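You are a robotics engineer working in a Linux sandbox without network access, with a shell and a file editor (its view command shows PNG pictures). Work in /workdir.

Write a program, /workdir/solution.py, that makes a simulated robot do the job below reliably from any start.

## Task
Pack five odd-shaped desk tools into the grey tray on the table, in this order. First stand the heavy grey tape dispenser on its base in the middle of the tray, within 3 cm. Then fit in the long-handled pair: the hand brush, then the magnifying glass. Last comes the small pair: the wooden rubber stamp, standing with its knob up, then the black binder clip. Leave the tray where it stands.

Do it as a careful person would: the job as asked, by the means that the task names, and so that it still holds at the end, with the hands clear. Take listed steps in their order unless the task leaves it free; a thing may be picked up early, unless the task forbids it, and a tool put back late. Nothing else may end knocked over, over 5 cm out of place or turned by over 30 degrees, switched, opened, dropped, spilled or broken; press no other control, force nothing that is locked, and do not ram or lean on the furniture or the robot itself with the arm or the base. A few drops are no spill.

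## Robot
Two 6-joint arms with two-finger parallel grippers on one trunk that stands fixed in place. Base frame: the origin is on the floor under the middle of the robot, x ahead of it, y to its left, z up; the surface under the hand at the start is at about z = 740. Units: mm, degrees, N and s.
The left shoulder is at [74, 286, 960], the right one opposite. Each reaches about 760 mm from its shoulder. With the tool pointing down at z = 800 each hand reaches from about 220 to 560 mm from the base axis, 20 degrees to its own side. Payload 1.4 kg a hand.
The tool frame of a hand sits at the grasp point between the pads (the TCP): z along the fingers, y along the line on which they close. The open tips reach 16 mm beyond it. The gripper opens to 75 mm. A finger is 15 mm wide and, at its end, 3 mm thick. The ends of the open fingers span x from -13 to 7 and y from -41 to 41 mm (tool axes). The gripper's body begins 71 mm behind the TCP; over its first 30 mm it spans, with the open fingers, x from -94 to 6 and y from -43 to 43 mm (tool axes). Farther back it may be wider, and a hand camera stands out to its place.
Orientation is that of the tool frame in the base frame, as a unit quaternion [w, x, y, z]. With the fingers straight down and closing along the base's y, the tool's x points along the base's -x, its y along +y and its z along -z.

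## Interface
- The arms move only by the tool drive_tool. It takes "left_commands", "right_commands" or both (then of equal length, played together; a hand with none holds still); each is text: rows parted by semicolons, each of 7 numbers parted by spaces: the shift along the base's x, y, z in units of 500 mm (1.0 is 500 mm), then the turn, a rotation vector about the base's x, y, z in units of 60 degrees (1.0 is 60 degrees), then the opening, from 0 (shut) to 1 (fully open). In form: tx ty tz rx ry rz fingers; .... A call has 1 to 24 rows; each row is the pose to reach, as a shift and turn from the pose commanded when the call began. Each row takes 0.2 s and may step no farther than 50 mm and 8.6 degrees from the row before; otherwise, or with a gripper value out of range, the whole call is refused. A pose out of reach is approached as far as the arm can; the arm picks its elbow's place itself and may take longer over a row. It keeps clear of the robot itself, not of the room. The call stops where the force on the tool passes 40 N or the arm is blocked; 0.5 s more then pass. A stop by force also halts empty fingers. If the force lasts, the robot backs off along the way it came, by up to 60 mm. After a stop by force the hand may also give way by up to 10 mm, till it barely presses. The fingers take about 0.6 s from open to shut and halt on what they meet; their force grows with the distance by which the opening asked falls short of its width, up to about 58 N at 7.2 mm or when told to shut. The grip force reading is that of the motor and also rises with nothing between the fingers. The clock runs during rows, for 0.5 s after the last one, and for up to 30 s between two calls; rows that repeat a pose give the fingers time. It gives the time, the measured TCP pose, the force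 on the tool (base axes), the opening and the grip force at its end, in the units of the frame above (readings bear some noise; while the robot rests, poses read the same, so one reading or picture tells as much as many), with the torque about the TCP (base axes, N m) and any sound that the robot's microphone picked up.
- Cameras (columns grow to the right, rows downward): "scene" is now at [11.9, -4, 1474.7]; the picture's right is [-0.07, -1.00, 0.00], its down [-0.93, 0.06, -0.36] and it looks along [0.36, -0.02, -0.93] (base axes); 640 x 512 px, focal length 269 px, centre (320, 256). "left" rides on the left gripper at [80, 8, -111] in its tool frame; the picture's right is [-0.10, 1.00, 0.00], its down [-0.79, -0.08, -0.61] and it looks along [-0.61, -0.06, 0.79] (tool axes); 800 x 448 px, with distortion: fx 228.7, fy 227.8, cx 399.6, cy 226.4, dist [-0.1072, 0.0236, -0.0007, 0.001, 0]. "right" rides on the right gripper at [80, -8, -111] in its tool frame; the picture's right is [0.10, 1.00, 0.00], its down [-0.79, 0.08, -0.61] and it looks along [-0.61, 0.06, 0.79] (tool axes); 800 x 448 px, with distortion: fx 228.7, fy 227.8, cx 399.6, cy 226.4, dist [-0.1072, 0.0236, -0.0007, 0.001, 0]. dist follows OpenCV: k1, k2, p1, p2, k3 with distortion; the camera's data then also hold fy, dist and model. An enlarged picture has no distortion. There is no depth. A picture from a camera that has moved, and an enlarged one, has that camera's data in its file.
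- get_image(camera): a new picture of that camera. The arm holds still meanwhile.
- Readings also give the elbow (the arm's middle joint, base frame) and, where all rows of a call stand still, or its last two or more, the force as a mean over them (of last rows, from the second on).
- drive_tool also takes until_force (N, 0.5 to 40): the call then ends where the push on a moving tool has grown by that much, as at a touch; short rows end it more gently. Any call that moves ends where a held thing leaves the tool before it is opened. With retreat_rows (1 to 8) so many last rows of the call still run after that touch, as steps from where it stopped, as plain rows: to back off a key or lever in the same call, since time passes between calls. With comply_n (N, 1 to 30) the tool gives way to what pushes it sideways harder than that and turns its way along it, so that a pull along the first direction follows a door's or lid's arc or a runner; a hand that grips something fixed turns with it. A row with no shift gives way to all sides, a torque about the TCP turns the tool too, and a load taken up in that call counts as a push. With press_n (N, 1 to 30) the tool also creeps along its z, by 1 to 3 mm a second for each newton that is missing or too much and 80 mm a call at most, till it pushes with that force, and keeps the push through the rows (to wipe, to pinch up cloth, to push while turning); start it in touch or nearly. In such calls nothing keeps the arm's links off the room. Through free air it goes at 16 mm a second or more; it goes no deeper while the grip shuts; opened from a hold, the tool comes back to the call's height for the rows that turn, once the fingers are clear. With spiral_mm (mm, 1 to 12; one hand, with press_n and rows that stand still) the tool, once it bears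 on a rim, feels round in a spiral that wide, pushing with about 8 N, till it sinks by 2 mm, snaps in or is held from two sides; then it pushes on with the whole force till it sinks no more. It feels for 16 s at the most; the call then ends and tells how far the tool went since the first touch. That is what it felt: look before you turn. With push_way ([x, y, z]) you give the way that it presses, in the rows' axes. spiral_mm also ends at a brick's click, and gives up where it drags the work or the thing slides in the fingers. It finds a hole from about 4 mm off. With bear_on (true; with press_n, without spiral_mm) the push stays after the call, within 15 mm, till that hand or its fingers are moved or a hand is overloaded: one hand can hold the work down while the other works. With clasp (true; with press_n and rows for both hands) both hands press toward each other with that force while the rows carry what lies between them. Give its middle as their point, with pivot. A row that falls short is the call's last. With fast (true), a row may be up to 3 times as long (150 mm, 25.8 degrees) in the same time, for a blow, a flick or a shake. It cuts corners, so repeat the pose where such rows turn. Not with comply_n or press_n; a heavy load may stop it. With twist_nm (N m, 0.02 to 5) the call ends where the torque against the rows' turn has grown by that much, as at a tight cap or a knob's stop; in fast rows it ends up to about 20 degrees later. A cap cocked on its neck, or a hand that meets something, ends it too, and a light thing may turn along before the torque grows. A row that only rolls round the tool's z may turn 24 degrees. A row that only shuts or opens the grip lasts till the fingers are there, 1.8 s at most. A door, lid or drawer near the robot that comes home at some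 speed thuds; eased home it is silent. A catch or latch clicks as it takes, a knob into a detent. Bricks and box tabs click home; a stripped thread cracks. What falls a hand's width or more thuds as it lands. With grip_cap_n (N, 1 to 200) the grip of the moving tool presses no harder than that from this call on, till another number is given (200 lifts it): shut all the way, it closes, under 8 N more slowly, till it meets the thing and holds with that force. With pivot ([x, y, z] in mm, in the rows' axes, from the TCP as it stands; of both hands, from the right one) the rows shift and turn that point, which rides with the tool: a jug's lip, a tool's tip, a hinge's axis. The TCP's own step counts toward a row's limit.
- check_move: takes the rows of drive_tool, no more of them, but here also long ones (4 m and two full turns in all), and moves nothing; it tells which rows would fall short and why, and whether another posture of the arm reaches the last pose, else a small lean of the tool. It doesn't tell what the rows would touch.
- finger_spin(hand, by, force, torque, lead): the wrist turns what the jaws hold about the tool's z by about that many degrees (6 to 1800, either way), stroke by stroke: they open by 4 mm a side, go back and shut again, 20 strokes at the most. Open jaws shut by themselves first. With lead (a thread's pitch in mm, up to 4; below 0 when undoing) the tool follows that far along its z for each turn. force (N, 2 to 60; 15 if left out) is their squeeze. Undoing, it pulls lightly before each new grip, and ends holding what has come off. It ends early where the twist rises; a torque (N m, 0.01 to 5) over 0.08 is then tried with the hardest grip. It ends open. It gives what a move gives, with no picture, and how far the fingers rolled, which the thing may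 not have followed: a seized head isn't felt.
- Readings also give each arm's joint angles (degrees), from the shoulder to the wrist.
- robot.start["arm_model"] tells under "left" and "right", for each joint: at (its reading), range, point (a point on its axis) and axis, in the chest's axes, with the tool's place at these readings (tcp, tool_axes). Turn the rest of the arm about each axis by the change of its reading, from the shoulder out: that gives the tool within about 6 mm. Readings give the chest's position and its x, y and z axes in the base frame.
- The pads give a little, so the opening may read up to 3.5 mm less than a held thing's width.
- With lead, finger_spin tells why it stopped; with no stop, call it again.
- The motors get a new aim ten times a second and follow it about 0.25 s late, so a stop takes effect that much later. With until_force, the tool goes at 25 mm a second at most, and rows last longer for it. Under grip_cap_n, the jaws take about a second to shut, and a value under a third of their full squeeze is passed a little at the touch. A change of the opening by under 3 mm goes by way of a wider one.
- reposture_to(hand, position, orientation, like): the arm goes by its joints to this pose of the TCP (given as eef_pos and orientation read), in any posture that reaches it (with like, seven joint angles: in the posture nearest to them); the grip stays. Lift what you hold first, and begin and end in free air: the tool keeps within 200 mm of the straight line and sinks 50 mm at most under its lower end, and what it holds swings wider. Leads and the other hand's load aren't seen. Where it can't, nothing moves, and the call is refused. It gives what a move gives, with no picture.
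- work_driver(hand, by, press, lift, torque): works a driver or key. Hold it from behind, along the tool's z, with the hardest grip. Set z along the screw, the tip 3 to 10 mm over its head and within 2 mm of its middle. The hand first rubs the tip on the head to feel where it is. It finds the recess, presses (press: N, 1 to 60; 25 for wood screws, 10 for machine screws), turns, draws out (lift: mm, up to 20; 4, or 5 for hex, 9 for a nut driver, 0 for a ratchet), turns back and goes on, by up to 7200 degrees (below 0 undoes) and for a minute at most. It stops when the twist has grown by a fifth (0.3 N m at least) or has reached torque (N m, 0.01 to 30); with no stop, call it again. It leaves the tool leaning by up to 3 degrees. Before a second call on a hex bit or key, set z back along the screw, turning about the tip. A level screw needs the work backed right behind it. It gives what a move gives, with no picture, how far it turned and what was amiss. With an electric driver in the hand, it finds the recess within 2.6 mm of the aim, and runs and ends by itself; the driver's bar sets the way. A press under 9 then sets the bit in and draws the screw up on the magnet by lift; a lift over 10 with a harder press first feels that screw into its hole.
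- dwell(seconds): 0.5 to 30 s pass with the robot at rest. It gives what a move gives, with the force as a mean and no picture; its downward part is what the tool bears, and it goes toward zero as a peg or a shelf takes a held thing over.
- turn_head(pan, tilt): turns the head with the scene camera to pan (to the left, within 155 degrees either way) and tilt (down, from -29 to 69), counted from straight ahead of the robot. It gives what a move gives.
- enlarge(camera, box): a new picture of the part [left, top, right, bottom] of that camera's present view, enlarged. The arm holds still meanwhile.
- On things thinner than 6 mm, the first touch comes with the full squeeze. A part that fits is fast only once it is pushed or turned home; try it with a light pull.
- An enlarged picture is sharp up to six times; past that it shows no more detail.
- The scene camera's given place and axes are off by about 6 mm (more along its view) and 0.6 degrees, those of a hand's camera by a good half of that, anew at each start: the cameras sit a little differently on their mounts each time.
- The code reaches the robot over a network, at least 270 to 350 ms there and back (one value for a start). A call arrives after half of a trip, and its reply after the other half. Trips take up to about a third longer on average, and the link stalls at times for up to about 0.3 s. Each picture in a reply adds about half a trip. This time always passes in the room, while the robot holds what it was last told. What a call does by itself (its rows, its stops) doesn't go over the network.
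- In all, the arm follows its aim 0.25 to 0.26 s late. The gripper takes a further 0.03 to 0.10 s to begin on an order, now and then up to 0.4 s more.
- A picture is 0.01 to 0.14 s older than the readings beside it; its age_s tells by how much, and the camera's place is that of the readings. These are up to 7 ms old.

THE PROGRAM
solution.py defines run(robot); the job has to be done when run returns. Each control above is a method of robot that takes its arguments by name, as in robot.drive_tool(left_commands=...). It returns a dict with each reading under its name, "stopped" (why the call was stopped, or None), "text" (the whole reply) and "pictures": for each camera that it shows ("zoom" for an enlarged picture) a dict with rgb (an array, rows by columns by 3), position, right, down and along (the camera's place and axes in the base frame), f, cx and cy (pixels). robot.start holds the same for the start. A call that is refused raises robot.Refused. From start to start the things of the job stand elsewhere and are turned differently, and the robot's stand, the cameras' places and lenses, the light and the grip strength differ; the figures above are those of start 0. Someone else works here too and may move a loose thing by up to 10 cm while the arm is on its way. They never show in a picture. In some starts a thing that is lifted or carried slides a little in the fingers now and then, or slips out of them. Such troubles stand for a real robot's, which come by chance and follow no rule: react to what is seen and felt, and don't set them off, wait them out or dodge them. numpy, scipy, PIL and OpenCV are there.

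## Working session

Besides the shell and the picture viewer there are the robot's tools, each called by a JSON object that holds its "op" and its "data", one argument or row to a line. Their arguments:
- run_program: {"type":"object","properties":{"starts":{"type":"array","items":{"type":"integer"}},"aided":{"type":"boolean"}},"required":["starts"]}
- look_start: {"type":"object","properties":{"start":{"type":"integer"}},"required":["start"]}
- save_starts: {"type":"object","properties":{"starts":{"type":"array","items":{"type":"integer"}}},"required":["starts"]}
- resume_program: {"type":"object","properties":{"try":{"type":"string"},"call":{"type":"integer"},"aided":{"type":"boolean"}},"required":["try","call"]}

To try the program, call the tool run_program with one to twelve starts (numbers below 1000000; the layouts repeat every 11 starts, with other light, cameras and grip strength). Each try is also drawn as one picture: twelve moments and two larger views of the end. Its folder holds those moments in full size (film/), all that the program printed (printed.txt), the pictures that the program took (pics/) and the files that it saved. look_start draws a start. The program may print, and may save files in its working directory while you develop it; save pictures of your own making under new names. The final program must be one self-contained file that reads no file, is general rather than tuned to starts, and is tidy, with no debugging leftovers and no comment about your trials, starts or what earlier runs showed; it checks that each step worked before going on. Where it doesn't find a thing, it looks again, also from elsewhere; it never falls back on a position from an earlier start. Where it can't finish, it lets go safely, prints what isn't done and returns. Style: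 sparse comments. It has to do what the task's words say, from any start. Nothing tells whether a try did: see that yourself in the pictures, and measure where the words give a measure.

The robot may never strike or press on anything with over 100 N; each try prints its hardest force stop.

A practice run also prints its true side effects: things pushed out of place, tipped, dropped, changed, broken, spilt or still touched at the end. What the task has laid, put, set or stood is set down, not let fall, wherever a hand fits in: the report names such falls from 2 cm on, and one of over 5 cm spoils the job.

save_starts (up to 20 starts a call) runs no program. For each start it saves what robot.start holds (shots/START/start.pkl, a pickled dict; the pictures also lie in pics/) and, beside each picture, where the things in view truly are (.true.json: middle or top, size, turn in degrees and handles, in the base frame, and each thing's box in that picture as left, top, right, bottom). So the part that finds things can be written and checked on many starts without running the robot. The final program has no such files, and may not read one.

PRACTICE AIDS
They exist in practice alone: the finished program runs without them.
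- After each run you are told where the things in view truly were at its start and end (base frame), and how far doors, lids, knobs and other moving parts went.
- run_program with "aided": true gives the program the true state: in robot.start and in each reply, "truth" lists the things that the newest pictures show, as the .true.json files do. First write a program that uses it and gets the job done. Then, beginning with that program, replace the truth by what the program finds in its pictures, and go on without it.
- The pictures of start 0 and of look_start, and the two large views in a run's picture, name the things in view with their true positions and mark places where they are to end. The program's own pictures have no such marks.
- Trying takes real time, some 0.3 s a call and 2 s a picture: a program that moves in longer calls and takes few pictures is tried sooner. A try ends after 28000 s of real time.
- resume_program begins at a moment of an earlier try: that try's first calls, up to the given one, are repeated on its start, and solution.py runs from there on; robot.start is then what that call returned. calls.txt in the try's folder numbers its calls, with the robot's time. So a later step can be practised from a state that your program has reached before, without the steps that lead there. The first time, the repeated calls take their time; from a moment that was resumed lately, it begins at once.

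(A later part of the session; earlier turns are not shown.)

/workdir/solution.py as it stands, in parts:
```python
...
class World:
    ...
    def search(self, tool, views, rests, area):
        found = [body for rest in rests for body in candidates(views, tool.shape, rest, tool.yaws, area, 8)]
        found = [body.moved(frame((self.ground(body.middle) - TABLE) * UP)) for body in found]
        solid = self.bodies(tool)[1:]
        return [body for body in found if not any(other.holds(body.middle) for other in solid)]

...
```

```bash
cd /workdir && sed -n 1290,1642p solution.py
```

```text
    return dict(sorted(plans.items(), key=lambda item: item[1].cost))


def slots(world, room, tool, rest):
    """Poses in the tray for a tool that lies as rest, and their costs."""
    if tool is world.tools[0]:
        # Lengthwise and a little off the middle, to leave the brush a lane on its own side.
        brush = world.tools[1].body
        side = np.sign(apply(inv(world.tray.pose), brush.middle)[1]) if brush else 1
        poses = world.tray.pose @ np.array([frame((x, -side * y, FLOOR), (0, 0, flip - side * yaw))
                                            for x, y, yaw in ((11, 12, 12), (11, 12, 40), (3, 16, 90)) for flip in (0, 180)])
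        return poses, np.repeat([0, 3, 4], 2) + 12 * np.exp(-room.gap(poses, tool.points) / 4)
    outline = sieved(apply(rest, tool.shape.cloud) * (1, 1, 0), 6) + 2 * UP
    grid = np.stack(np.meshgrid(np.arange(-150, 151, 3), np.arange(-108, 109, 3), [FLOOR]), -1).reshape(-1, 3)
    patch = np.floor(grid[:, :2] / 45 + 0.5) @ (1, 100)
    hull = outline[ConvexHull(outline[:, :2]).vertices]
    poses, costs = [], []
    for yaw in range(0, 360, 5 if tool.shape.radius > 90 else 15):
        flat = apply(frame(turn=yaw * UP), hull)[:, :2]
        gap = np.minimum(INSIDE - (grid[:, :2] + flat.max(0)), INSIDE - (4, 0) + (grid[:, :2] + flat.min(0))).min(1)
        keep = np.flatnonzero(gap > 1)
        if len(keep):
            tried = world.tray.pose @ frame(grid[keep], yaw * UP)
            gap = np.minimum(gap[keep], room.gap(tried, outline))
            for label in np.unique(patch[keep]):
                best = np.argmax(np.where(patch[keep] == label, gap, -1))
                if gap[best] > 1:
                    poses.append(tried[best] @ rest)
                    costs.append(12 * np.exp(-gap[best] / 6))
    poses, costs = np.array(poses).reshape(-1, 4, 4), np.array(costs)
    if len(poses):
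        middles = apply(poses, tool.shape.middle[None])[:, 0]
        costs += 1.5 * np.any([body.hides(world.head.eye, middles - 4 * UP) for body in world.bodies(tool)], 0)
    order = np.argsort(costs)[:200]
    return poses[order], costs[order]


def spots(world, room, tool, rest):
    """Poses on the table where a tool may wait, and their costs: the places where tools were found."""
    homes = [other.home for other in world.tools if other.home is not None] + [tool.body.middle]
    poses = np.array([frame((*home[:2], TABLE), yaw * UP) @ rest for home in homes for yaw in range(0, 360, 15)])
    gap = room.gap(poses, tool.points)
    ends = apply(inv(world.tray.pose) @ poses, tool.points)[..., 0]
    keep = (gap > 4) & (ends.min(1) > -95 - tool.shape.radius / 2) & (ends.max(1) < 190) & (world.margin(poses[:, :3, 3]) < 0)
    facing = 4 * (1 + poses[:, 0, 2]) * tool.upright  # a fallen one is easiest to raise with its top toward the robot
    return poses[keep], (12 * np.exp(-gap / 10) + facing)[keep]


def twist(arm, poses, others):
    """The cost of turning the wrist between two stacks of poses."""
    turns = [wrap(heading(p[..., :3, 1]) - 90 - arm.chain.bearing(p)) for p in (poses, others)]
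    return np.abs(turns[0] - turns[1]) / 150


def plan_transfer(arms, room, tool, places, place_costs):
    """The arm, the grasp, its width and the index of the place that cost least together."""
    options = []
    for arm in arms if len(places) else ():
        costs = np.where(leanable(places[0] @ tool.grips), tool.costs, np.inf)
        grasps = rate(arm, room, tool.body.pose @ tool.grips, tool.widths, costs, (0, -8, 8, -15, 15), 6)
        grips = list(grasps)[:50]
        if grips:
            starts = np.array([grasps[g].pose for g in grips])
            poses = places[:, None] @ inv(tool.body.pose) @ starts
            costs = np.add.outer(place_costs, [grasps[g].cost for g in grips]) + twist(arm, poses, starts)
            ends = rate(arm, room, poses.reshape(-1, 4, 4), np.tile(tool.widths[grips], len(places)), costs.ravel())
            for k in list(ends)[:1]:
                place, grip = divmod(k, len(grips))
                options.append((ends[k].cost, arm, grasps[grips[grip]], tool.widths[grips[grip]], place))
    return min(options, key=lambda option: option[0])[1:] if options else None


def plan_checked(arms, room, tool, places, place_costs):
    """The best plan at whose ends the arm keeps clear of the robot."""
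    for _ in range(8):
        plan = plan_transfer(arms, room, tool, places, place_costs)
        if not plan:
            break
        arm, grasp, _, place = plan
        if arm.fits(grasp.pose) and arm.fits(places[place] @ inv(tool.body.pose) @ grasp.pose):
            return plan
    return None


def crowding(arms, room, later, places):
    """The cost of each place for coming near the one that suits a later tool best."""
    if not later.body or later.set_down:
        return 0.0
    wanted, costs = slots(room.world, room, later, later.rest_like(later.body.pose))
    plan = plan_transfer(arms, Room(room.world, later), later, wanted, costs)
    return 6 * np.exp(-np.square((places - wanted[plan[-1]])[:, :2, 3] / 75).sum(1)) if plan else 0.0


def route(arm, room, goal):
    """Poses to pass on the way to goal: straight if there is room, else higher up or nearer the robot."""
    start, options = arm.pose, []
    for back, up in ((0, 0), (0, 30), (40, 30), (0, 70), (60, 70), (110, 70)):
        stops = [frame((-back, 0, up)) @ pose for pose in (start, goal)] * bool(up) + [goal]
        path = np.concatenate([arm.way(a, b, 15) for a, b in zip([start] + stops, stops)])
        gap = room.hand_gap(arm, path, np.full(len(path), arm.width if arm.held else max(arm.opening, arm.width)))
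        if arm.held:
            gap = np.minimum(gap, room.gap(path @ arm.held.pose, sieved(arm.held.shape.cloud, 8)))
        overreach = min(max(-arm.slack(path).min(), 0), 30)
        low = bool(arm.held) and not up  # a load may slide down in the fingers
        options.append((min(gap.min() - min(gap[0], gap[-1], 16), 0) - overreach / 2 - (up + back) / 60 - 6 * low, stops))
        if options[-1][0] > -1.5:
            break
    return max(options, key=lambda option: option[0])[1]


# ---------------------------------------------------------------- the job

class Job:
    def __init__(self, robot):
        self.world = World(robot)
        self.arms = [Arm(robot, side) for side in ("left", "right")]

    def prepare(self):
        world = self.world
        self.clear_away()
        for pan, tilt in ((0, 60), (8, 52), (-8, 66)):
            world.turn_head(pan, tilt)
            views = world.find_tray()
            if views:
                break
        else:
            return False
        world.survey(views)
        for arm in self.arms:
            arm.calibrate()
            with suppress(Trouble):
                world.observe(arm, 1.0)
        return True

    def look_around(self, tool):
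        """Look for a tool with the hands' cameras, from beside the tray and from over it."""
        for out, arm in itertools.product((340, 60), self.arms):
            goal = frame((330, np.sign(arm.park[1, 3]) * out, TABLE + 190)) @ DOWN
            before = tool.body
            with suppress(Trouble):
                arm.move(*route(arm, Room(self.world), goal))
                view, parts = self.world.observe(arm, 1.3)
                if self.world.find(tool, [view], parts):
                    break
            tool.body = before or tool.body
            self.clear_away()
        self.clear_away()

    def in_place(self, tool):
        """Whether it lies in the tray as the job asks."""
        if not (tool.body and self.world.contains(tool.body)):
            return False
        pose = inv(self.world.tray.pose) @ tool.body.pose
        if tool is self.world.tools[0] and np.linalg.norm(pose[:2, 3]) > 26:
            return False
        return slant(pose[:3, 2]) < 10 or not tool.upright

    def packed(self, tool):
        return bool(tool.set_down) and self.in_place(tool)

    def pick(self, arm, tool, grasp, width):
        hold = inv(tool.body.pose) @ grasp.pose
        arm.opening, arm.way_out = grasp.opening, grasp.tilt

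        def above(height):
            return raised(tool.body.pose @ hold, height, grasp.tilt)

        arm.move(*route(arm, Room(self.world), above(HOVER)))
        self.world.observe(arm, 1.0, tool)
        clear = max(apply(tool.body.pose, tool.points)[:, 2].max() - grasp.pose[2, 3] + 28, 34)
        arm.reach(above(clear), 5, pace=25)
        arm.own_sag = arm.sag
        self.world.observe(arm, 0.4, tool)
        tool.distrust(hold)
        tool.mirages = []
        if tool.home is None and self.world.margin(tool.body.middle) < 0:
            tool.home = tool.body.middle
        for height, within in [(clear, 4)] + [(30, 4)] * bool(clear > 42) + [(12, 3.5), (0, 2.5)]:
            if arm.reach(above(height), within, 3 if height else 2, pace=10) > 8:
                raise Trouble(f"the fingers don't get down round the {tool.name}")
        held, lift = tool.body.moved(inv(arm.pose)), [above(30), above(HOVER)]
        arm.relax()
        arm.jaws(0)
        if not width - 12 < arm.width < width + 8:
            arm.jaws(grasp.opening)
            raise Trouble(f"the fingers didn't close on the {tool.name} as they should")
        if tool.flat:  # the pads turn it square to themselves
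            held = held.moved(frame(turn=np.degrees(np.cross(held.pose[:3, 1], (0, np.sign(held.pose[1, 1]), 0)))))
        arm.held, arm.source = held.moved(frame((0, -apply(held.pose, hold[:3, 3])[1], 0))), arm.pose
        view = arm.picture()
        arm.imprint = Imprint(view, arm.held, arm.parts(np.eye(4)))
        tool.body = tool.set_down = None
        with suppress(Trouble):
            arm.move(*lift, pace=15)
            arm.reach(lift[-1], 8)
        arm.way_out = 0

    def touch_down(self, arm, goal, start, step):
        """Come down toward goal and past it till something bears the hand."""
        short = 0
        for height in np.arange(start - step, -18, -step):
            aim = frame(height * UP) @ goal
            arm.move(aim, pace=10)
            before, short = short, arm.pose[2, 3] - aim[2, 3]
            if before > 1 and short > 3 + step / 2:
                break

    def place(self, arm, tool, slot, opening, fall):
        """Set the held tool down at slot; it is let go no higher than fall over it."""
        def above(height):
            return frame(height * UP) @ slot @ inv(arm.held.pose)

        for height, within in ((84, 4), (56, 4), (32, 4), (fall + 5, 3.5)):
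            if arm.reach(above(height), within) > 10:
                raise Trouble(f"something is in the way of the {tool.name}")
            if height == 32:
                self.world.observe(arm, 0.4)
        self.touch_down(arm, above(0), fall + 5, 4)
        height = arm.pose[2, 3] - above(0)[2, 3]
        if height > fall:
            raise Trouble(f"the {tool.name} doesn't get all the way down")
        arm.relax()
        shift = arm.pose[:2, 3] - above(0)[:2, 3]
        arm.held = None
        tool.body = Body(tool.shape, frame((*shift, 0)) @ slot)
        tool.set_down = tool.body if self.world.contains(tool.body) else None
        arm.jaws(max(opening, arm.width + 8))
        top = raised(arm.pose, HOVER)
        arm.move(raised(arm.pose, 25), pace=10)
        arm.move(top)
        self.world.observe(arm, 0.7)

    def deliver(self, arm, room, tool, places, costs, chosen):
        """Carry the held tool to the chosen place, or to another if that turns out not to do."""
        failures, favour = 0, 2.0
        for _ in range(8):
            try:
                arm.jaws(0)
                self.world.feel(arm, arm.picture())
                self.rise(arm)
                hover = raised(places[chosen] @ inv(arm.held.pose), HOVER)
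                arm.move(*route(arm, room, hover), pace=25)
                arm.reach(hover, 8, 2)
                self.world.observe(arm, 1.0)
                ends = rate(arm, room, places @ inv(arm.held.pose), np.full(len(costs), arm.width),
                            costs - favour * (np.arange(len(costs)) == chosen), most_lift=12, least_slack=0.5)
                if not ends:
                    break
                moved = Body(tool.shape, places[chosen])
                chosen = next(iter(ends))
                if arm.fits(ends[chosen].pose) and moved.distance(Body(tool.shape, places[chosen])) < 25:
                    lift = (ends[chosen].pose @ arm.held.pose - places[chosen])[2, 3]
                    return self.place(arm, tool, places[chosen], ends[chosen].opening, min(9 + lift + 4 * failures, 19))
                favour += 4
            except Trouble as trouble:
                if not arm.held:
                    raise
                print(trouble)
                failures, favour = failures + 1, 2.0
                if failures == 4:
                    break
                costs = costs + 2 * failures * (np.linalg.norm(places[:, :2, 3] - places[chosen][:2, 3], axis=1) < 30)
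        raise Trouble(f"no place was found for the {tool.name} as it is held")

    def transfer(self, tool):
        """Take a tool into the tray or, if no grip allows that, to a spot on the table where one may."""
        world, room = self.world, Room(self.world, tool)
        lying = tool.rest_like(tool.body.pose)
        rest = tool.rests[0] if tool.upright else lying
        choices = slots(world, room, tool, rest), spots(world, room, tool, rest), spots(world, room, tool, lying)
        places, costs = map(list, zip(*choices))
        if tool is world.tools[-2]:
            costs[0] = costs[0] + crowding(self.arms, room, world.tools[-1], places[0])
        for stage in range(3):
            plan = plan_checked(self.arms, room, tool, places[stage], costs[stage])
            if plan:
                break
            if self.in_place(tool):
                tool.set_down = tool.body
                return
        else:
            raise Trouble(f"there is no way to take the {tool.name} and fit it in")
        arm, grasp, width, chosen = plan
        self.pick(arm, tool, grasp, width)
        if not arm.held:
            raise Trouble(f"the {tool.name} has slipped out")
        costs = np.concatenate([cost + 25 * k for k, cost in enumerate(costs)])
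        self.deliver(arm, room, tool, np.concatenate(places), costs, chosen + sum(map(len, places[:stage])))

    def rise(self, arm):
        """Take the hand, and what it holds, up over the things on the table."""
        points = [apply(arm.pose, [(0, 0, 16)])] + ([apply(arm.pose @ arm.held.pose, arm.held.shape.corners)] if arm.held else [])
        height = TABLE + HOVER - np.vstack(points)[:, 2].min()
        if height > 12:
            path = [raised(arm.pose, h, arm.way_out) for h in (min(30, height), height)]
            arm.move(*path, pace=15)
            arm.reach(path[-1], 10, 2)
        arm.way_out = 0

    def put_back(self, arm):
        """Set what the hand holds down where it came from or, failing that, where it is."""
        with suppress(Trouble):
            self.rise(arm)
            arm.move(*route(arm, Room(self.world), raised(arm.source, HOVER)), pace=25)
        if arm.held:
            height = apply(arm.pose @ arm.held.pose, arm.held.shape.corners)[:, 2].min() - TABLE
            with suppress(Trouble):
                self.touch_down(arm, raised(arm.pose, -height), height, 8)
        arm.held = None

    def clear_away(self):
        """Take both hands out of the way, empty."""
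        for arm, _ in itertools.product(self.arms, range(4)):
            with suppress(Trouble):
                if arm.held:
                    self.put_back(arm)
                if arm.miss(arm.park) > 30:
                    if self.world.tray:
                        arm.relax()
                        if arm.opening == 0:
                            arm.jaws(arm.width + 16)
                        self.rise(arm)
                    arm.move(*(route(arm, Room(self.world), arm.park) if self.world.tray else [arm.park]))

    def run(self):
        if not self.prepare():
            print("Not done: the tray wasn't found, so nothing is packed.")
            return
        tools, tries, doubtful = self.world.tools, Counter(), []
        while tool := next((tool for tool in tools if not self.packed(tool) and tries[tool] < 8), None):
            tries[tool] += 1
            before = tool.body
            try:
                if not tool.body or tool in doubtful and tries[tool] > 1:
                    tries[tool] += 1
                    self.look_around(tool)
                if not tool.body:
                    raise Trouble(f"the {tool.name} wasn't found")
                self.transfer(tool)
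            except Trouble as trouble:
                print(trouble)
            self.clear_away()
            tool.body = tool.body or before
            doubtful = self.world.survey()
            for tool in doubtful:
                if tool.set_down and tool.upright:
                    self.look_around(tool)
        left = [tool.name for tool in tools if not self.packed(tool)]
        print("Not done: " + ", ".join(left) if left else "All five tools are packed.")


def run(robot):
    Job(robot).run()
```

```bash
cd /workdir && python - <<'E'
import ast,re,collections
s=open('solution.py').read()
t=ast.parse(s)
defs=collections.Counter();uses=collections.Counter()
for n in ast.walk(t):
    if isinstance(n,(ast.FunctionDef,ast.ClassDef)): defs[n.name]+=1
    elif isinstance(n,ast.Name):
        (defs if isinstance(n.ctx,ast.Store) else uses)[n.id]+=1
    elif isinstance(n,ast.Attribute):
        (defs if isinstance(n.ctx,ast.Store) else uses)[n.attr]+=1
    elif isinstance(n,ast.alias): defs[n.asname or n.name]+=1
    elif isinstance(n,ast.arg): defs[n.arg]+=1
print('unused',[d for d in defs if not uses[d]])
# per function unused locals / args
for f in ast.walk(t):
    if isinstance(f,ast.FunctionDef):
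        st={n.id for n in ast.walk(f) if isinstance(n,ast.Name) and isinstance(n.ctx,ast.Store)}|{a.arg for a in f.args.args}
        ld={n.id for n in ast.walk(f) if isinstance(n,ast.Name) and isinstance(n.ctx,ast.Load)}
        u=st-ld-{'_','self'}
        if u: print(f.name,u)
print([ (i+1,l) for i,l in enumerate(s.splitlines()) if re.search(r'truth|open\(|log\(|DEV|pickle|trial|start \d',l)])
print(max(map(len,s.splitlines())))
E
python -m pyflakes solution.py 2>&1 | head
```

```text
unused ['__init__', '_']
outline {'eye'}
[(446, '        r, g, b = np.log(cv2.GaussianBlur(self.rgb.astype(np.float32), (0, 0), blur) + 12).transpose(2, 0, 1)')]
134
python3.13: No module named pyflakes
```

{"op": "run_program", "data": {
  "starts": [5000,5001,5002,5003,5004,5005,5006,5007,5008,5009,5010,5011],
  "aided": false
}}

```text
start 5000: the program ran to its end; ended at 432 s after 252 calls; force stops 0; side effects: none; picture: runs/026_start5000/film.png
truly, at the start (base frame, mm): tape dispenser middle [507.0, -272.0, 776.0], turned -90.0 degrees; letter tray top [410.0, 17.0, 744.0], turned -90.0 degrees; hand brush middle [389.0, 197.0, 779.0], turned 9.0 degrees; magnifying glass middle [561.0, 343.0, 749.0], turned -163.0 degrees; rubber stamp middle [356.0, -340.0, 779.0], turned 36.0 degrees; binder clip middle [452.0, -154.0, 748.0], turned 49.0 degrees; letter tray middle [410.0, 17.0, 772.0], turned -90.0 degrees; pink notebook cover middle [654.0, 137.0, 785.0], turned to -0.0 degrees (shut 0.0, open 185.0); pink notebook middle [654.0, 139.0, 771.0], turned 4.0 degrees; left box latch middle [684.0, -113.0, 876.0], turned to 120.0 degrees (shut 0.0, open 120.0); right box latch middle [684.0, -483.0, 876.0], turned to 120.0 degrees (shut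 0.0, open 120.0); lilac notebook cover middle [700.0, -51.0, 778.0], turned to -0.0 degrees (shut 0.0, open 185.0); lilac notebook middle [702.0, -50.0, 764.0], turned -111.0 degrees
truly, at the end (base frame, mm): tape dispenser middle [423.0, 7.0, 780.0], turned 168.0 degrees; letter tray top [410.0, 18.0, 744.0], turned -90.0 degrees; hand brush middle [415.0, 86.0, 783.0], turned -5.0 degrees; magnifying glass middle [359.0, -56.0, 753.0], turned 174.0 degrees; rubber stamp middle [531.0, -40.0, 783.0], turned 76.0 degrees; binder clip middle [285.0, 35.0, 752.0], turned 17.0 degrees
truly, parts that move: pink notebook cover turns from 0 (shut) to 185 (open) degrees: -0 at the start, -0 to -0 on the way, -0 at the end; left box latch turns from 0 (shut) to 120 (open) degrees: 120 at the start, 120 to 120 on the way, 120 at the end; right box latch turns from 0 (shut) to 120 (open) degrees: 120 at the start, 120 to 120 on the way, 120 at the end; lilac notebook cover turns from 0 (shut) to 185 (open) degrees: -0 at the start, -0 to -0 on the way, -0 at the end; four-sticker case lid turns from 0 (shut) to 175 (open) degrees: -0 at the start, -0 to -0 on the way, -0 at the end; white notebook cover turns from 0 (shut) to 185 (open) degrees: -0 at the start, -0 to -0 on the way, -0 at the end; flowered notebook cover turns from 0 (shut) to 185 (open) degrees: -0 at the start, -0 to -0 on the way, -0 at the end; three-sticker case catch turns from 0 (shut) to 80 (open) degrees: -0 at the start, -0 to -0 on the way, -0 at the end
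the fingers don't get down round the binder clip
the fingers don't get down round the binder clip
the fingers don't get down round the binder clip
All five tools are packed.

start 5001: the program ran to its end; ended at 342 s after 218 calls; force stops 0; side effects: none; picture: runs/026_start5001/film.png
truly, at the start (base frame, mm): tape dispenser middle [506.0, -257.0, 776.0], turned -90.0 degrees; letter tray top [460.0, -33.0, 744.0], turned -90.0 degrees; hand brush middle [438.0, 145.0, 779.0], turned 0.0 degrees; magnifying glass middle [576.0, 317.0, 749.0], turned 121.0 degrees; rubber stamp middle [444.0, -385.0, 779.0], turned 106.0 degrees; binder clip middle [427.0, -224.0, 748.0], turned -123.0 degrees; letter tray middle [460.0, -33.0, 772.0], turned -90.0 degrees; pink notebook cover middle [704.0, 87.0, 785.0], turned to -0.0 degrees (shut 0.0, open 185.0); pink notebook middle [704.0, 89.0, 771.0], turned 4.0 degrees
truly, at the end (base frame, mm): tape dispenser middle [474.0, -45.0, 780.0], turned -12.0 degrees; letter tray top [460.0, -33.0, 744.0], turned -90.0 degrees; hand brush middle [463.0, 35.0, 783.0], turned -4.0 degrees; magnifying glass middle [410.0, -109.0, 753.0], turned 170.0 degrees; rubber stamp middle [559.0, -118.0, 783.0], turned -178.0 degrees; binder clip middle [346.0, -21.0, 752.0], turned -90.0 degrees
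truly, parts that move: pink notebook cover turns from 0 (shut) to 185 (open) degrees: -0 at the start, -0 to -0 on the way, -0 at the end; left box latch turns from 0 (shut) to 120 (open) degrees: 120 at the start, 120 to 120 on the way, 120 at the end; lilac notebook cover turns from 0 (shut) to 185 (open) degrees: -0 at the start, -0 to -0 on the way, -0 at the end; right box latch turns from 0 (shut) to 120 (open) degrees: 120 at the start, 120 to 120 on the way, 120 at the end; four-sticker case lid turns from 0 (shut) to 175 (open) degrees: -0 at the start, -0 to -0 on the way, -0 at the end; flowered notebook cover turns from 0 (shut) to 185 (open) degrees: -0 at the start, -0 to -0 on the way, -0 at the end; white notebook cover turns from 0 (shut) to 185 (open) degrees: -0 at the start, -0 to -0 on the way, -0 at the end; three-sticker case catch turns from 0 (shut) to 80 (open) degrees: -0 at the start, -0 to -0 on the way, -0 at the end
All five tools are packed.

start 5002: the program ran to its end; ended at 315 s after 206 calls; force stops 0; side effects: none; picture: runs/026_start5002/film.png
truly, at the start (base frame, mm): tape dispenser middle [441.0, -243.0, 776.0], turned -90.0 degrees; letter tray top [410.0, 17.0, 744.0], turned -90.0 degrees; hand brush middle [390.0, 197.0, 779.0], turned -3.0 degrees; magnifying glass middle [451.0, 363.0, 749.0], turned 24.0 degrees; rubber stamp middle [355.0, -185.0, 779.0], turned 84.0 degrees; binder clip middle [332.0, -276.0, 748.0], turned -2.0 degrees; letter tray middle [410.0, 17.0, 772.0], turned -90.0 degrees; pink notebook cover middle [654.0, 137.0, 785.0], turned to -0.0 degrees (shut 0.0, open 185.0); pink notebook middle [654.0, 139.0, 771.0], turned 4.0 degrees; right box latch middle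 [684.0, -483.0, 876.0], turned to 120.0 degrees (shut 0.0, open 120.0)
truly, at the end (base frame, mm): tape dispenser middle [420.0, 5.0, 780.0], turned -12.0 degrees; letter tray top [410.0, 17.0, 744.0], turned -90.0 degrees; hand brush middle [413.0, 86.0, 783.0], turned -4.0 degrees; magnifying glass middle [293.0, -5.0, 753.0], turned -70.0 degrees; rubber stamp middle [514.0, -49.0, 783.0], turned 60.0 degrees; binder clip middle [386.0, -61.0, 752.0], turned 0.0 degrees
truly, parts that move: pink notebook cover turns from 0 (shut) to 185 (open) degrees: -0 at the start, -0 to -0 on the way, -0 at the end; right box latch turns from 0 (shut) to 120 (open) degrees: 120 at the start, 120 to 120 on the way, 120 at the end; left box latch turns from 0 (shut) to 120 (open) degrees: 120 at the start, 120 to 120 on the way, 120 at the end; lilac notebook cover turns from 0 (shut) to 185 (open) degrees: -0 at the start, -0 to -0 on the way, -0 at the end; four-sticker case lid turns from 0 (shut) to 175 (open) degrees: -0 at the start, -0 to -0 on the way, -0 at the end; flowered notebook cover turns from 0 (shut) to 185 (open) degrees: -0 at the start, -0 to -0 on the way, -0 at the end; white notebook cover turns from 0 (shut) to 185 (open) degrees: -0 at the start, -0 to -0 on the way, -0 at the end; three-sticker case catch turns from 0 (shut) to 80 (open) degrees: -0 at the start, -0 to -0 on the way, -0 at the end
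All five tools are packed.

start 5003: the program ran to its end; ended at 330 s after 206 calls; force stops 0; side effects: none; picture: runs/026_start5003/film.png
truly, at the start (base frame, mm): tape dispenser middle [460.0, -322.0, 776.0], turned -90.0 degrees; letter tray top [410.0, -33.0, 744.0], turned -90.0 degrees; hand brush middle [394.0, 122.0, 779.0], turned -2.0 degrees; magnifying glass middle [344.0, 319.0, 749.0], turned -103.0 degrees; rubber stamp middle [322.0, -360.0, 779.0], turned -70.0 degrees; binder clip middle [386.0, -217.0, 748.0], turned -166.0 degrees; letter tray middle [410.0, -33.0, 772.0], turned -90.0 degrees; pink notebook cover middle [654.0, 87.0, 785.0], turned to -0.0 degrees (shut 0.0, open 185.0); pink notebook middle [654.0, 89.0, 771.0], turned 4.0 degrees
truly, at the end (base frame, mm): tape dispenser middle [423.0, -46.0, 780.0], turned -12.0 degrees; letter tray top [410.0, -33.0, 744.0], turned -90.0 degrees; hand brush middle [412.0, 35.0, 783.0], turned -10.0 degrees; magnifying glass middle [291.0, -55.0, 753.0], turned -74.0 degrees; rubber stamp middle [536.0, -96.0, 783.0], turned -90.0 degrees; binder clip middle [392.0, -112.0, 752.0], turned 0.0 degrees
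truly, parts that move: pink notebook cover turns from 0 (shut) to 185 (open) degrees: -0 at the start, -0 to -0 on the way, -0 at the end; left box latch turns from 0 (shut) to 120 (open) degrees: 120 at the start, 120 to 120 on the way, 120 at the end; right box latch turns from 0 (shut) to 120 (open) degrees: 120 at the start, 120 to 120 on the way, 120 at the end; lilac notebook cover turns from 0 (shut) to 185 (open) degrees: -0 at the start, -0 to -0 on the way, -0 at the end; four-sticker case lid turns from 0 (shut) to 175 (open) degrees: -0 at the start, -0 to -0 on the way, -0 at the end; flowered notebook cover turns from 0 (shut) to 185 (open) degrees: -0 at the start, -0 to -0 on the way, -0 at the end; white notebook cover turns from 0 (shut) to 185 (open) degrees: -0 at the start, -0 to -0 on the way, -0 at the end; three-sticker case catch turns from 0 (shut) to 80 (open) degrees: -0 at the start, -0 to -0 on the way, -0 at the end
All five tools are packed.

start 5004: the program ran to its end; ended at 347 s after 216 calls; force stops 0; side effects: none; picture: runs/026_start5004/film.png
truly, at the start (base frame, mm): tape dispenser middle [552.0, -267.0, 776.0], turned -90.0 degrees; letter tray top [460.0, -33.0, 744.0], turned -90.0 degrees; hand brush middle [438.0, 145.0, 779.0], turned 0.0 degrees; magnifying glass middle [554.0, 304.0, 749.0], turned 43.0 degrees; rubber stamp middle [478.0, -255.0, 779.0], turned -95.0 degrees; binder clip middle [373.0, -298.0, 748.0], turned -176.0 degrees; letter tray middle [460.0, -33.0, 772.0], turned -90.0 degrees
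truly, at the end (base frame, mm): tape dispenser middle [472.0, -45.0, 780.0], turned -12.0 degrees; letter tray top [460.0, -33.0, 744.0], turned -90.0 degrees; hand brush middle [468.0, 35.0, 783.0], turned -5.0 degrees; magnifying glass middle [338.0, -59.0, 753.0], turned -74.0 degrees; rubber stamp middle [369.0, -16.0, 783.0], turned -89.0 degrees; binder clip middle [440.0, -110.0, 752.0], turned 0.0 degrees
truly, parts that move: left box latch turns from 0 (shut) to 120 (open) degrees: 120 at the start, 120 to 120 on the way, 120 at the end; lilac notebook cover turns from 0 (shut) to 185 (open) degrees: -0 at the start, -0 to -0 on the way, -0 at the end; right box latch turns from 0 (shut) to 120 (open) degrees: 120 at the start, 120 to 120 on the way, 120 at the end; four-sticker case lid turns from 0 (shut) to 175 (open) degrees: -0 at the start, -0 to -0 on the way, -0 at the end; pink notebook cover turns from 0 (shut) to 185 (open) degrees: -0 at the start, -0 to -0 on the way, -0 at the end; flowered notebook cover turns from 0 (shut) to 185 (open) degrees: -0 at the start, -0 to -0 on the way, -0 at the end; three-sticker case catch turns from 0 (shut) to 80 (open) degrees: -0 at the start, -0 to -0 on the way, -0 at the end
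All five tools are packed.

start 5005: the program ran to its end; ended at 351 s after 215 calls; force stops 0; side effects: none; picture: runs/026_start5005/film.png
truly, at the start (base frame, mm): tape dispenser middle [431.0, -403.0, 776.0], turned -90.0 degrees; letter tray top [410.0, -33.0, 744.0], turned -90.0 degrees; hand brush middle [388.0, 145.0, 779.0], turned 0.0 degrees; magnifying glass middle [466.0, 290.0, 749.0], turned 71.0 degrees; rubber stamp middle [338.0, -398.0, 779.0], turned -66.0 degrees; binder clip middle [327.0, -212.0, 748.0], turned 108.0 degrees; letter tray middle [410.0, -33.0, 772.0], turned -90.0 degrees; left box latch middle [684.0, -163.0, 876.0], turned to 120.0 degrees (shut 0.0, open 120.0); storage box middle [684.0, -348.0, 822.0], turned -90.0 degrees; lilac notebook cover middle [700.0, -101.0, 778.0], turned to -0.0 degrees (shut 0.0, open 185.0); pink notebook cover middle [654.0, 87.0, 785.0], turned to -0.0 degrees (shut 0.0, open 185.0); lilac notebook middle [702.0, -100.0, 764.0], turned -111.0 degrees; pink notebook middle [654.0, 89.0, 771.0], turned 4.0 degrees
truly, at the end (base frame, mm): tape dispenser middle [418.0, -43.0, 780.0], turned -12.0 degrees; letter tray top [410.0, -33.0, 744.0], turned -90.0 degrees; hand brush middle [409.0, 37.0, 783.0], turned -10.0 degrees; magnifying glass middle [356.0, -109.0, 753.0], turned 170.0 degrees; rubber stamp middle [533.0, -90.0, 783.0], turned -90.0 degrees; binder clip middle [287.0, -14.0, 752.0], turned 179.0 degrees
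truly, parts that move: left box latch turns from 0 (shut) to 120 (open) degrees: 120 at the start, 120 to 120 on the way, 120 at the end; lilac notebook cover turns from 0 (shut) to 185 (open) degrees: -0 at the start, -0 to -0 on the way, -0 at the end; pink notebook cover turns from 0 (shut) to 185 (open) degrees: -0 at the start, -0 to -0 on the way, -0 at the end; right box latch turns from 0 (shut) to 120 (open) degrees: 120 at the start, 120 to 120 on the way, 120 at the end; four-sticker case lid turns from 0 (shut) to 175 (open) degrees: -0 at the start, -0 to -0 on the way, -0 at the end; flowered notebook cover turns from 0 (shut) to 185 (open) degrees: -0 at the start, -0 to -0 on the way, -0 at the end; three-sticker case lid turns from 0 (shut) to 175 (open) degrees: -0 at the start, -0 to -0 on the way, -0 at the end
All five tools are packed.

start 5006: the program ran to its end; ended at 412 s after 259 calls; force stops 0; side effects: none; picture: runs/026_start5006/film.png
truly, at the start (base frame, mm): tape dispenser middle [515.0, -421.0, 776.0], turned -90.0 degrees; letter tray top [460.0, -33.0, 744.0], turned -90.0 degrees; hand brush middle [438.0, 124.0, 779.0], turned 0.0 degrees; magnifying glass middle [457.0, 347.0, 749.0], turned -31.0 degrees; rubber stamp middle [527.0, -297.0, 779.0], turned -60.0 degrees; binder clip middle [462.0, -203.0, 748.0], turned -143.0 degrees; letter tray middle [460.0, -33.0, 772.0], turned -90.0 degrees
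truly, at the end (base frame, mm): tape dispenser middle [471.0, -45.0, 780.0], turned 140.0 degrees; letter tray top [460.0, -33.0, 744.0], turned -90.0 degrees; hand brush middle [470.0, 49.0, 783.0], turned -4.0 degrees; magnifying glass middle [355.0, -53.0, 753.0], turned -65.0 degrees; rubber stamp middle [571.0, -37.0, 783.0], turned -46.0 degrees; binder clip middle [458.0, -113.0, 752.0], turned 45.0 degrees
truly, parts that move: right box latch turns from 0 (shut) to 120 (open) degrees: 120 at the start, 120 to 120 on the way, 120 at the end; left box latch turns from 0 (shut) to 120 (open) degrees: 120 at the start, 120 to 120 on the way, 120 at the end; lilac notebook cover turns from 0 (shut) to 185 (open) degrees: -0 at the start, -0 to -0 on the way, -0 at the end; pink notebook cover turns from 0 (shut) to 185 (open) degrees: -0 at the start, -0 to -0 on the way, -0 at the end; four-sticker case lid turns from 0 (shut) to 175 (open) degrees: -0 at the start, -0 to -0 on the way, -0 at the end; flowered notebook cover turns from 0 (shut) to 185 (open) degrees: -0 at the start, -0 to -0 on the way, -0 at the end; three-sticker case catch turns from 0 (shut) to 80 (open) degrees: -0 at the start, -0 to -0 on the way, -0 at the end
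the magnifying glass isn't where it was
the magnifying glass has slipped out
All five tools are packed.

start 5007: the program ran to its end; ended at 323 s after 204 calls; force stops 0; side effects: none; picture: runs/026_start5007/film.png
truly, at the start (base frame, mm): tape dispenser middle [419.0, -373.0, 776.0], turned -90.0 degrees; letter tray top [366.0, 13.0, 744.0], turned -89.0 degrees; hand brush middle [338.0, 195.0, 779.0], turned 0.0 degrees; magnifying glass middle [342.0, 314.0, 749.0], turned 156.0 degrees; rubber stamp middle [338.0, -274.0, 779.0], turned -144.0 degrees; binder clip middle [300.0, -180.0, 748.0], turned -49.0 degrees; letter tray middle [366.0, 13.0, 772.0], turned -89.0 degrees; left box latch middle [634.0, -113.0, 876.0], turned to 120.0 degrees (shut 0.0, open 120.0); storage box middle [634.0, -298.0, 822.0], turned -90.0 degrees; lilac notebook cover middle [650.0, -51.0, 778.0], turned to -0.0 degrees (shut 0.0, open 185.0); right box latch middle [634.0, -483.0, 876.0], turned to 120.0 degrees (shut 0.0, open 120.0); pink notebook cover middle [604.0, 137.0, 785.0], turned to -0.0 degrees (shut 0.0, open 185.0); lilac notebook middle [652.0, -50.0, 764.0], turned -111.0 degrees; pink notebook middle [604.0, 139.0, 771.0], turned 4.0 degrees
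truly, at the end (base frame, mm): tape dispenser middle [378.0, 0.0, 780.0], turned -11.0 degrees; letter tray top [366.0, 13.0, 744.0], turned -89.0 degrees; hand brush middle [371.0, 81.0, 783.0], turned -4.0 degrees; magnifying glass middle [315.0, -61.0, 753.0], turned 176.0 degrees; rubber stamp middle [494.0, -6.0, 783.0], turned -89.0 degrees; binder clip middle [242.0, 26.0, 752.0], turned 14.0 degrees; right box latch middle [634.0, -483.0, 876.0], turned to 120.0 degrees (shut 0.0, open 120.0)
truly, parts that move: left box latch turns from 0 (shut) to 120 (open) degrees: 120 at the start, 120 to 120 on the way, 120 at the end; lilac notebook cover turns from 0 (shut) to 185 (open) degrees: -0 at the start, -0 to -0 on the way, -0 at the end; right box latch turns from 0 (shut) to 120 (open) degrees: 120 at the start, 120 to 120 on the way, 120 at the end; pink notebook cover turns from 0 (shut) to 185 (open) degrees: -0 at the start, -0 to -0 on the way, -0 at the end; four-sticker case lid turns from 0 (shut) to 175 (open) degrees: -0 at the start, -0 to -0 on the way, -0 at the end; flowered notebook cover turns from 0 (shut) to 185 (open) degrees: -0 at the start, -0 to -0 on the way, -0 at the end; three-sticker case catch turns from 0 (shut) to 80 (open) degrees: -0 at the start, -0 to -0 on the way, -0 at the end
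All five tools are packed.

start 5008: the program ran to its end; ended at 341 s after 210 calls; force stops 0; side effects: none; picture: runs/026_start5008/film.png
truly, at the start (base frame, mm): tape dispenser middle [442.0, -325.0, 776.0], turned -90.0 degrees; letter tray top [410.0, 17.0, 744.0], turned -90.0 degrees; hand brush middle [388.0, 195.0, 779.0], turned 0.0 degrees; magnifying glass middle [406.0, 420.0, 749.0], turned 19.0 degrees; rubber stamp middle [324.0, -313.0, 779.0], turned -130.0 degrees; binder clip middle [417.0, -166.0, 748.0], turned -127.0 degrees; letter tray middle [410.0, 17.0, 772.0], turned -90.0 degrees; pink notebook cover middle [654.0, 137.0, 785.0], turned to -0.0 degrees (shut 0.0, open 185.0); pink notebook middle [654.0, 139.0, 771.0], turned 4.0 degrees; right box latch middle [684.0, -483.0, 876.0], turned to 120.0 degrees (shut 0.0, open 120.0)
truly, at the end (base frame, mm): tape dispenser middle [418.0, 5.0, 780.0], turned -12.0 degrees; letter tray top [410.0, 17.0, 744.0], turned -90.0 degrees; hand brush middle [413.0, 86.0, 783.0], turned -5.0 degrees; magnifying glass middle [297.0, -4.0, 753.0], turned -71.0 degrees; rubber stamp middle [522.0, -45.0, 783.0], turned -105.0 degrees; binder clip middle [388.0, -57.0, 752.0], turned 0.0 degrees
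truly, parts that move: pink notebook cover turns from 0 (shut) to 185 (open) degrees: -0 at the start, -0 to -0 on the way, -0 at the end; right box latch turns from 0 (shut) to 120 (open) degrees: 120 at the start, 120 to 120 on the way, 120 at the end; left box latch turns from 0 (shut) to 120 (open) degrees: 120 at the start, 120 to 120 on the way, 120 at the end; lilac notebook cover turns from 0 (shut) to 185 (open) degrees: -0 at the start, -0 to -0 on the way, -0 at the end; four-sticker case lid turns from 0 (shut) to 175 (open) degrees: -0 at the start, -0 to -0 on the way, -0 at the end; flowered notebook cover turns from 0 (shut) to 185 (open) degrees: -0 at the start, -0 to -0 on the way, -0 at the end; white notebook cover turns from 0 (shut) to 185 (open) degrees: -0 at the start, -0 to -0 on the way, -0 at the end; three-sticker case catch turns from 0 (shut) to 80 (open) degrees: -0 at the start, -0 to -0 on the way, -0 at the end
All five tools are packed.

start 5009: the program ran to its end; ended at 354 s after 221 calls; force stops 0; side effects: none; picture: runs/026_start5009/film.png
truly, at the start (base frame, mm): tape dispenser middle [516.0, -362.0, 776.0], turned -90.0 degrees; letter tray top [410.0, 17.0, 744.0], turned -90.0 degrees; hand brush middle [388.0, 195.0, 779.0], turned 0.0 degrees; magnifying glass middle [466.0, 372.0, 749.0], turned 153.0 degrees; rubber stamp middle [348.0, -391.0, 779.0], turned 38.0 degrees; binder clip middle [400.0, -166.0, 748.0], turned 112.0 degrees; letter tray middle [410.0, 17.0, 772.0], turned -90.0 degrees; pink notebook cover middle [654.0, 137.0, 785.0], turned to -0.0 degrees (shut 0.0, open 185.0); pink notebook middle [654.0, 139.0, 771.0], turned 4.0 degrees; left box latch middle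 [684.0, -113.0, 876.0], turned to 120.0 degrees (shut 0.0, open 120.0); lilac notebook cover middle [700.0, -51.0, 778.0], turned to -0.0 degrees (shut 0.0, open 185.0); storage box middle [684.0, -298.0, 822.0], turned -90.0 degrees
truly, at the end (base frame, mm): tape dispenser middle [416.0, 3.0, 780.0], turned -13.0 degrees; letter tray top [410.0, 17.0, 744.0], turned -90.0 degrees; hand brush middle [412.0, 82.0, 783.0], turned -10.0 degrees; magnifying glass middle [355.0, -62.0, 753.0], turned 170.0 degrees; rubber stamp middle [288.0, 40.0, 783.0], turned 104.0 degrees; binder clip middle [524.0, -51.0, 752.0], turned 165.0 degrees
truly, parts that move: pink notebook cover turns from 0 (shut) to 185 (open) degrees: -0 at the start, -0 to -0 on the way, -0 at the end; left box latch turns from 0 (shut) to 120 (open) degrees: 120 at the start, 120 to 120 on the way, 120 at the end; lilac notebook cover turns from 0 (shut) to 185 (open) degrees: -0 at the start, -0 to -0 on the way, -0 at the end; right box latch turns from 0 (shut) to 120 (open) degrees: 120 at the start, 120 to 120 on the way, 120 at the end; four-sticker case lid turns from 0 (shut) to 175 (open) degrees: -0 at the start, -0 to -0 on the way, -0 at the end; flowered notebook cover turns from 0 (shut) to 185 (open) degrees: -0 at the start, -0 to -0 on the way, -0 at the end; three-sticker case catch turns from 0 (shut) to 80 (open) degrees: -0 at the start, -0 to -0 on the way, -0 at the end
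the magnifying glass isn't where it was
All five tools are packed.

start 5010: the program ran to its end; ended at 328 s after 210 calls; force stops 0; side effects: none; picture: runs/026_start5010/film.png
truly, at the start (base frame, mm): tape dispenser middle [469.0, -364.0, 776.0], turned -90.0 degrees; letter tray top [360.0, 17.0, 744.0], turned -90.0 degrees; hand brush middle [339.0, 178.0, 779.0], turned -1.0 degrees; magnifying glass middle [368.0, 429.0, 749.0], turned 3.0 degrees; rubber stamp middle [311.0, -333.0, 779.0], turned -154.0 degrees; binder clip middle [386.0, -212.0, 748.0], turned -11.0 degrees; letter tray middle [360.0, 17.0, 772.0], turned -90.0 degrees; pink notebook cover middle [604.0, 137.0, 785.0], turned to -0.0 degrees (shut 0.0, open 185.0); pink notebook middle [604.0, 139.0, 771.0], turned 4.0 degrees; right box latch middle [634.0, -483.0, 876.0], turned to 120.0 degrees (shut 0.0, open 120.0); left box latch middle [634.0, -113.0, 876.0], turned to 120.0 degrees (shut 0.0, open 120.0); lilac notebook cover middle [650.0, -51.0, 778.0], turned to -0.0 degrees (shut 0.0, open 185.0); lilac notebook middle [652.0, -50.0, 764.0], turned -111.0 degrees
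truly, at the end (base frame, mm): tape dispenser middle [374.0, 3.0, 780.0], turned -12.0 degrees; letter tray top [360.0, 17.0, 744.0], turned -90.0 degrees; hand brush middle [362.0, 81.0, 783.0], turned -10.0 degrees; magnifying glass middle [240.0, -9.0, 753.0], turned -75.0 degrees; rubber stamp middle [477.0, -47.0, 783.0], turned -120.0 degrees; binder clip middle [341.0, -64.0, 752.0], turned 1.0 degrees; right box latch middle [634.0, -483.0, 876.0], turned to 120.0 degrees (shut 0.0, open 120.0)
truly, parts that move: pink notebook cover turns from 0 (shut) to 185 (open) degrees: -0 at the start, -0 to -0 on the way, -0 at the end; right box latch turns from 0 (shut) to 120 (open) degrees: 120 at the start, 120 to 120 on the way, 120 at the end; left box latch turns from 0 (shut) to 120 (open) degrees: 120 at the start, 120 to 120 on the way, 120 at the end; lilac notebook cover turns from 0 (shut) to 185 (open) degrees: -0 at the start, -0 to -0 on the way, -0 at the end; four-sticker case lid turns from 0 (shut) to 175 (open) degrees: -0 at the start, -0 to -0 on the way, -0 at the end; flowered notebook cover turns from 0 (shut) to 185 (open) degrees: -0 at the start, -0 to -0 on the way, -0 at the end; white notebook cover turns from 0 (shut) to 185 (open) degrees: -0 at the start, -0 to -0 on the way, -0 at the end; three-sticker case catch turns from 0 (shut) to 80 (open) degrees: -0 at the start, -0 to -0 on the way, -0 at the end
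All five tools are packed.

start 5011: the program ran to its end; ended at 351 s after 215 calls; force stops 0; side effects: none; picture: runs/026_start5011/film.png
truly, at the start (base frame, mm): tape dispenser middle [507.0, -272.0, 776.0], turned -90.0 degrees; letter tray top [410.0, 17.0, 744.0], turned -90.0 degrees; hand brush middle [389.0, 197.0, 779.0], turned 9.0 degrees; magnifying glass middle [561.0, 343.0, 749.0], turned -163.0 degrees; rubber stamp middle [356.0, -340.0, 779.0], turned 36.0 degrees; binder clip middle [452.0, -154.0, 748.0], turned 49.0 degrees; letter tray middle [410.0, 17.0, 772.0], turned -90.0 degrees; pink notebook cover middle [654.0, 137.0, 785.0], turned to -0.0 degrees (shut 0.0, open 185.0); pink notebook middle [654.0, 139.0, 771.0], turned 4.0 degrees; right box latch middle [684.0, -483.0, 876.0], turned to 120.0 degrees (shut 0.0, open 120.0)
truly, at the end (base frame, mm): tape dispenser middle [424.0, 6.0, 780.0], turned -12.0 degrees; letter tray top [410.0, 17.0, 744.0], turned -90.0 degrees; hand brush middle [413.0, 87.0, 783.0], turned -5.0 degrees; magnifying glass middle [357.0, -57.0, 753.0], turned 170.0 degrees; rubber stamp middle [521.0, -48.0, 783.0], turned 60.0 degrees; binder clip middle [301.0, 23.0, 752.0], turned -106.0 degrees
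truly, parts that move: pink notebook cover turns from 0 (shut) to 185 (open) degrees: -0 at the start, -0 to -0 on the way, -0 at the end; right box latch turns from 0 (shut) to 120 (open) degrees: 120 at the start, 120 to 120 on the way, 120 at the end; left box latch turns from 0 (shut) to 120 (open) degrees: 120 at the start, 120 to 120 on the way, 120 at the end; lilac notebook cover turns from 0 (shut) to 185 (open) degrees: -0 at the start, -0 to -0 on the way, -0 at the end; four-sticker case lid turns from 0 (shut) to 175 (open) degrees: -0 at the start, -0 to -0 on the way, -0 at the end; white notebook cover turns from 0 (shut) to 185 (open) degrees: -0 at the start, -0 to -0 on the way, -0 at the end; flowered notebook cover turns from 0 (shut) to 185 (open) degrees: -0 at the start, -0 to -0 on the way, -0 at the end; three-sticker case catch turns from 0 (shut) to 80 (open) degrees: -0 at the start, -0 to -0 on the way, -0 at the end
All five tools are packed.
```

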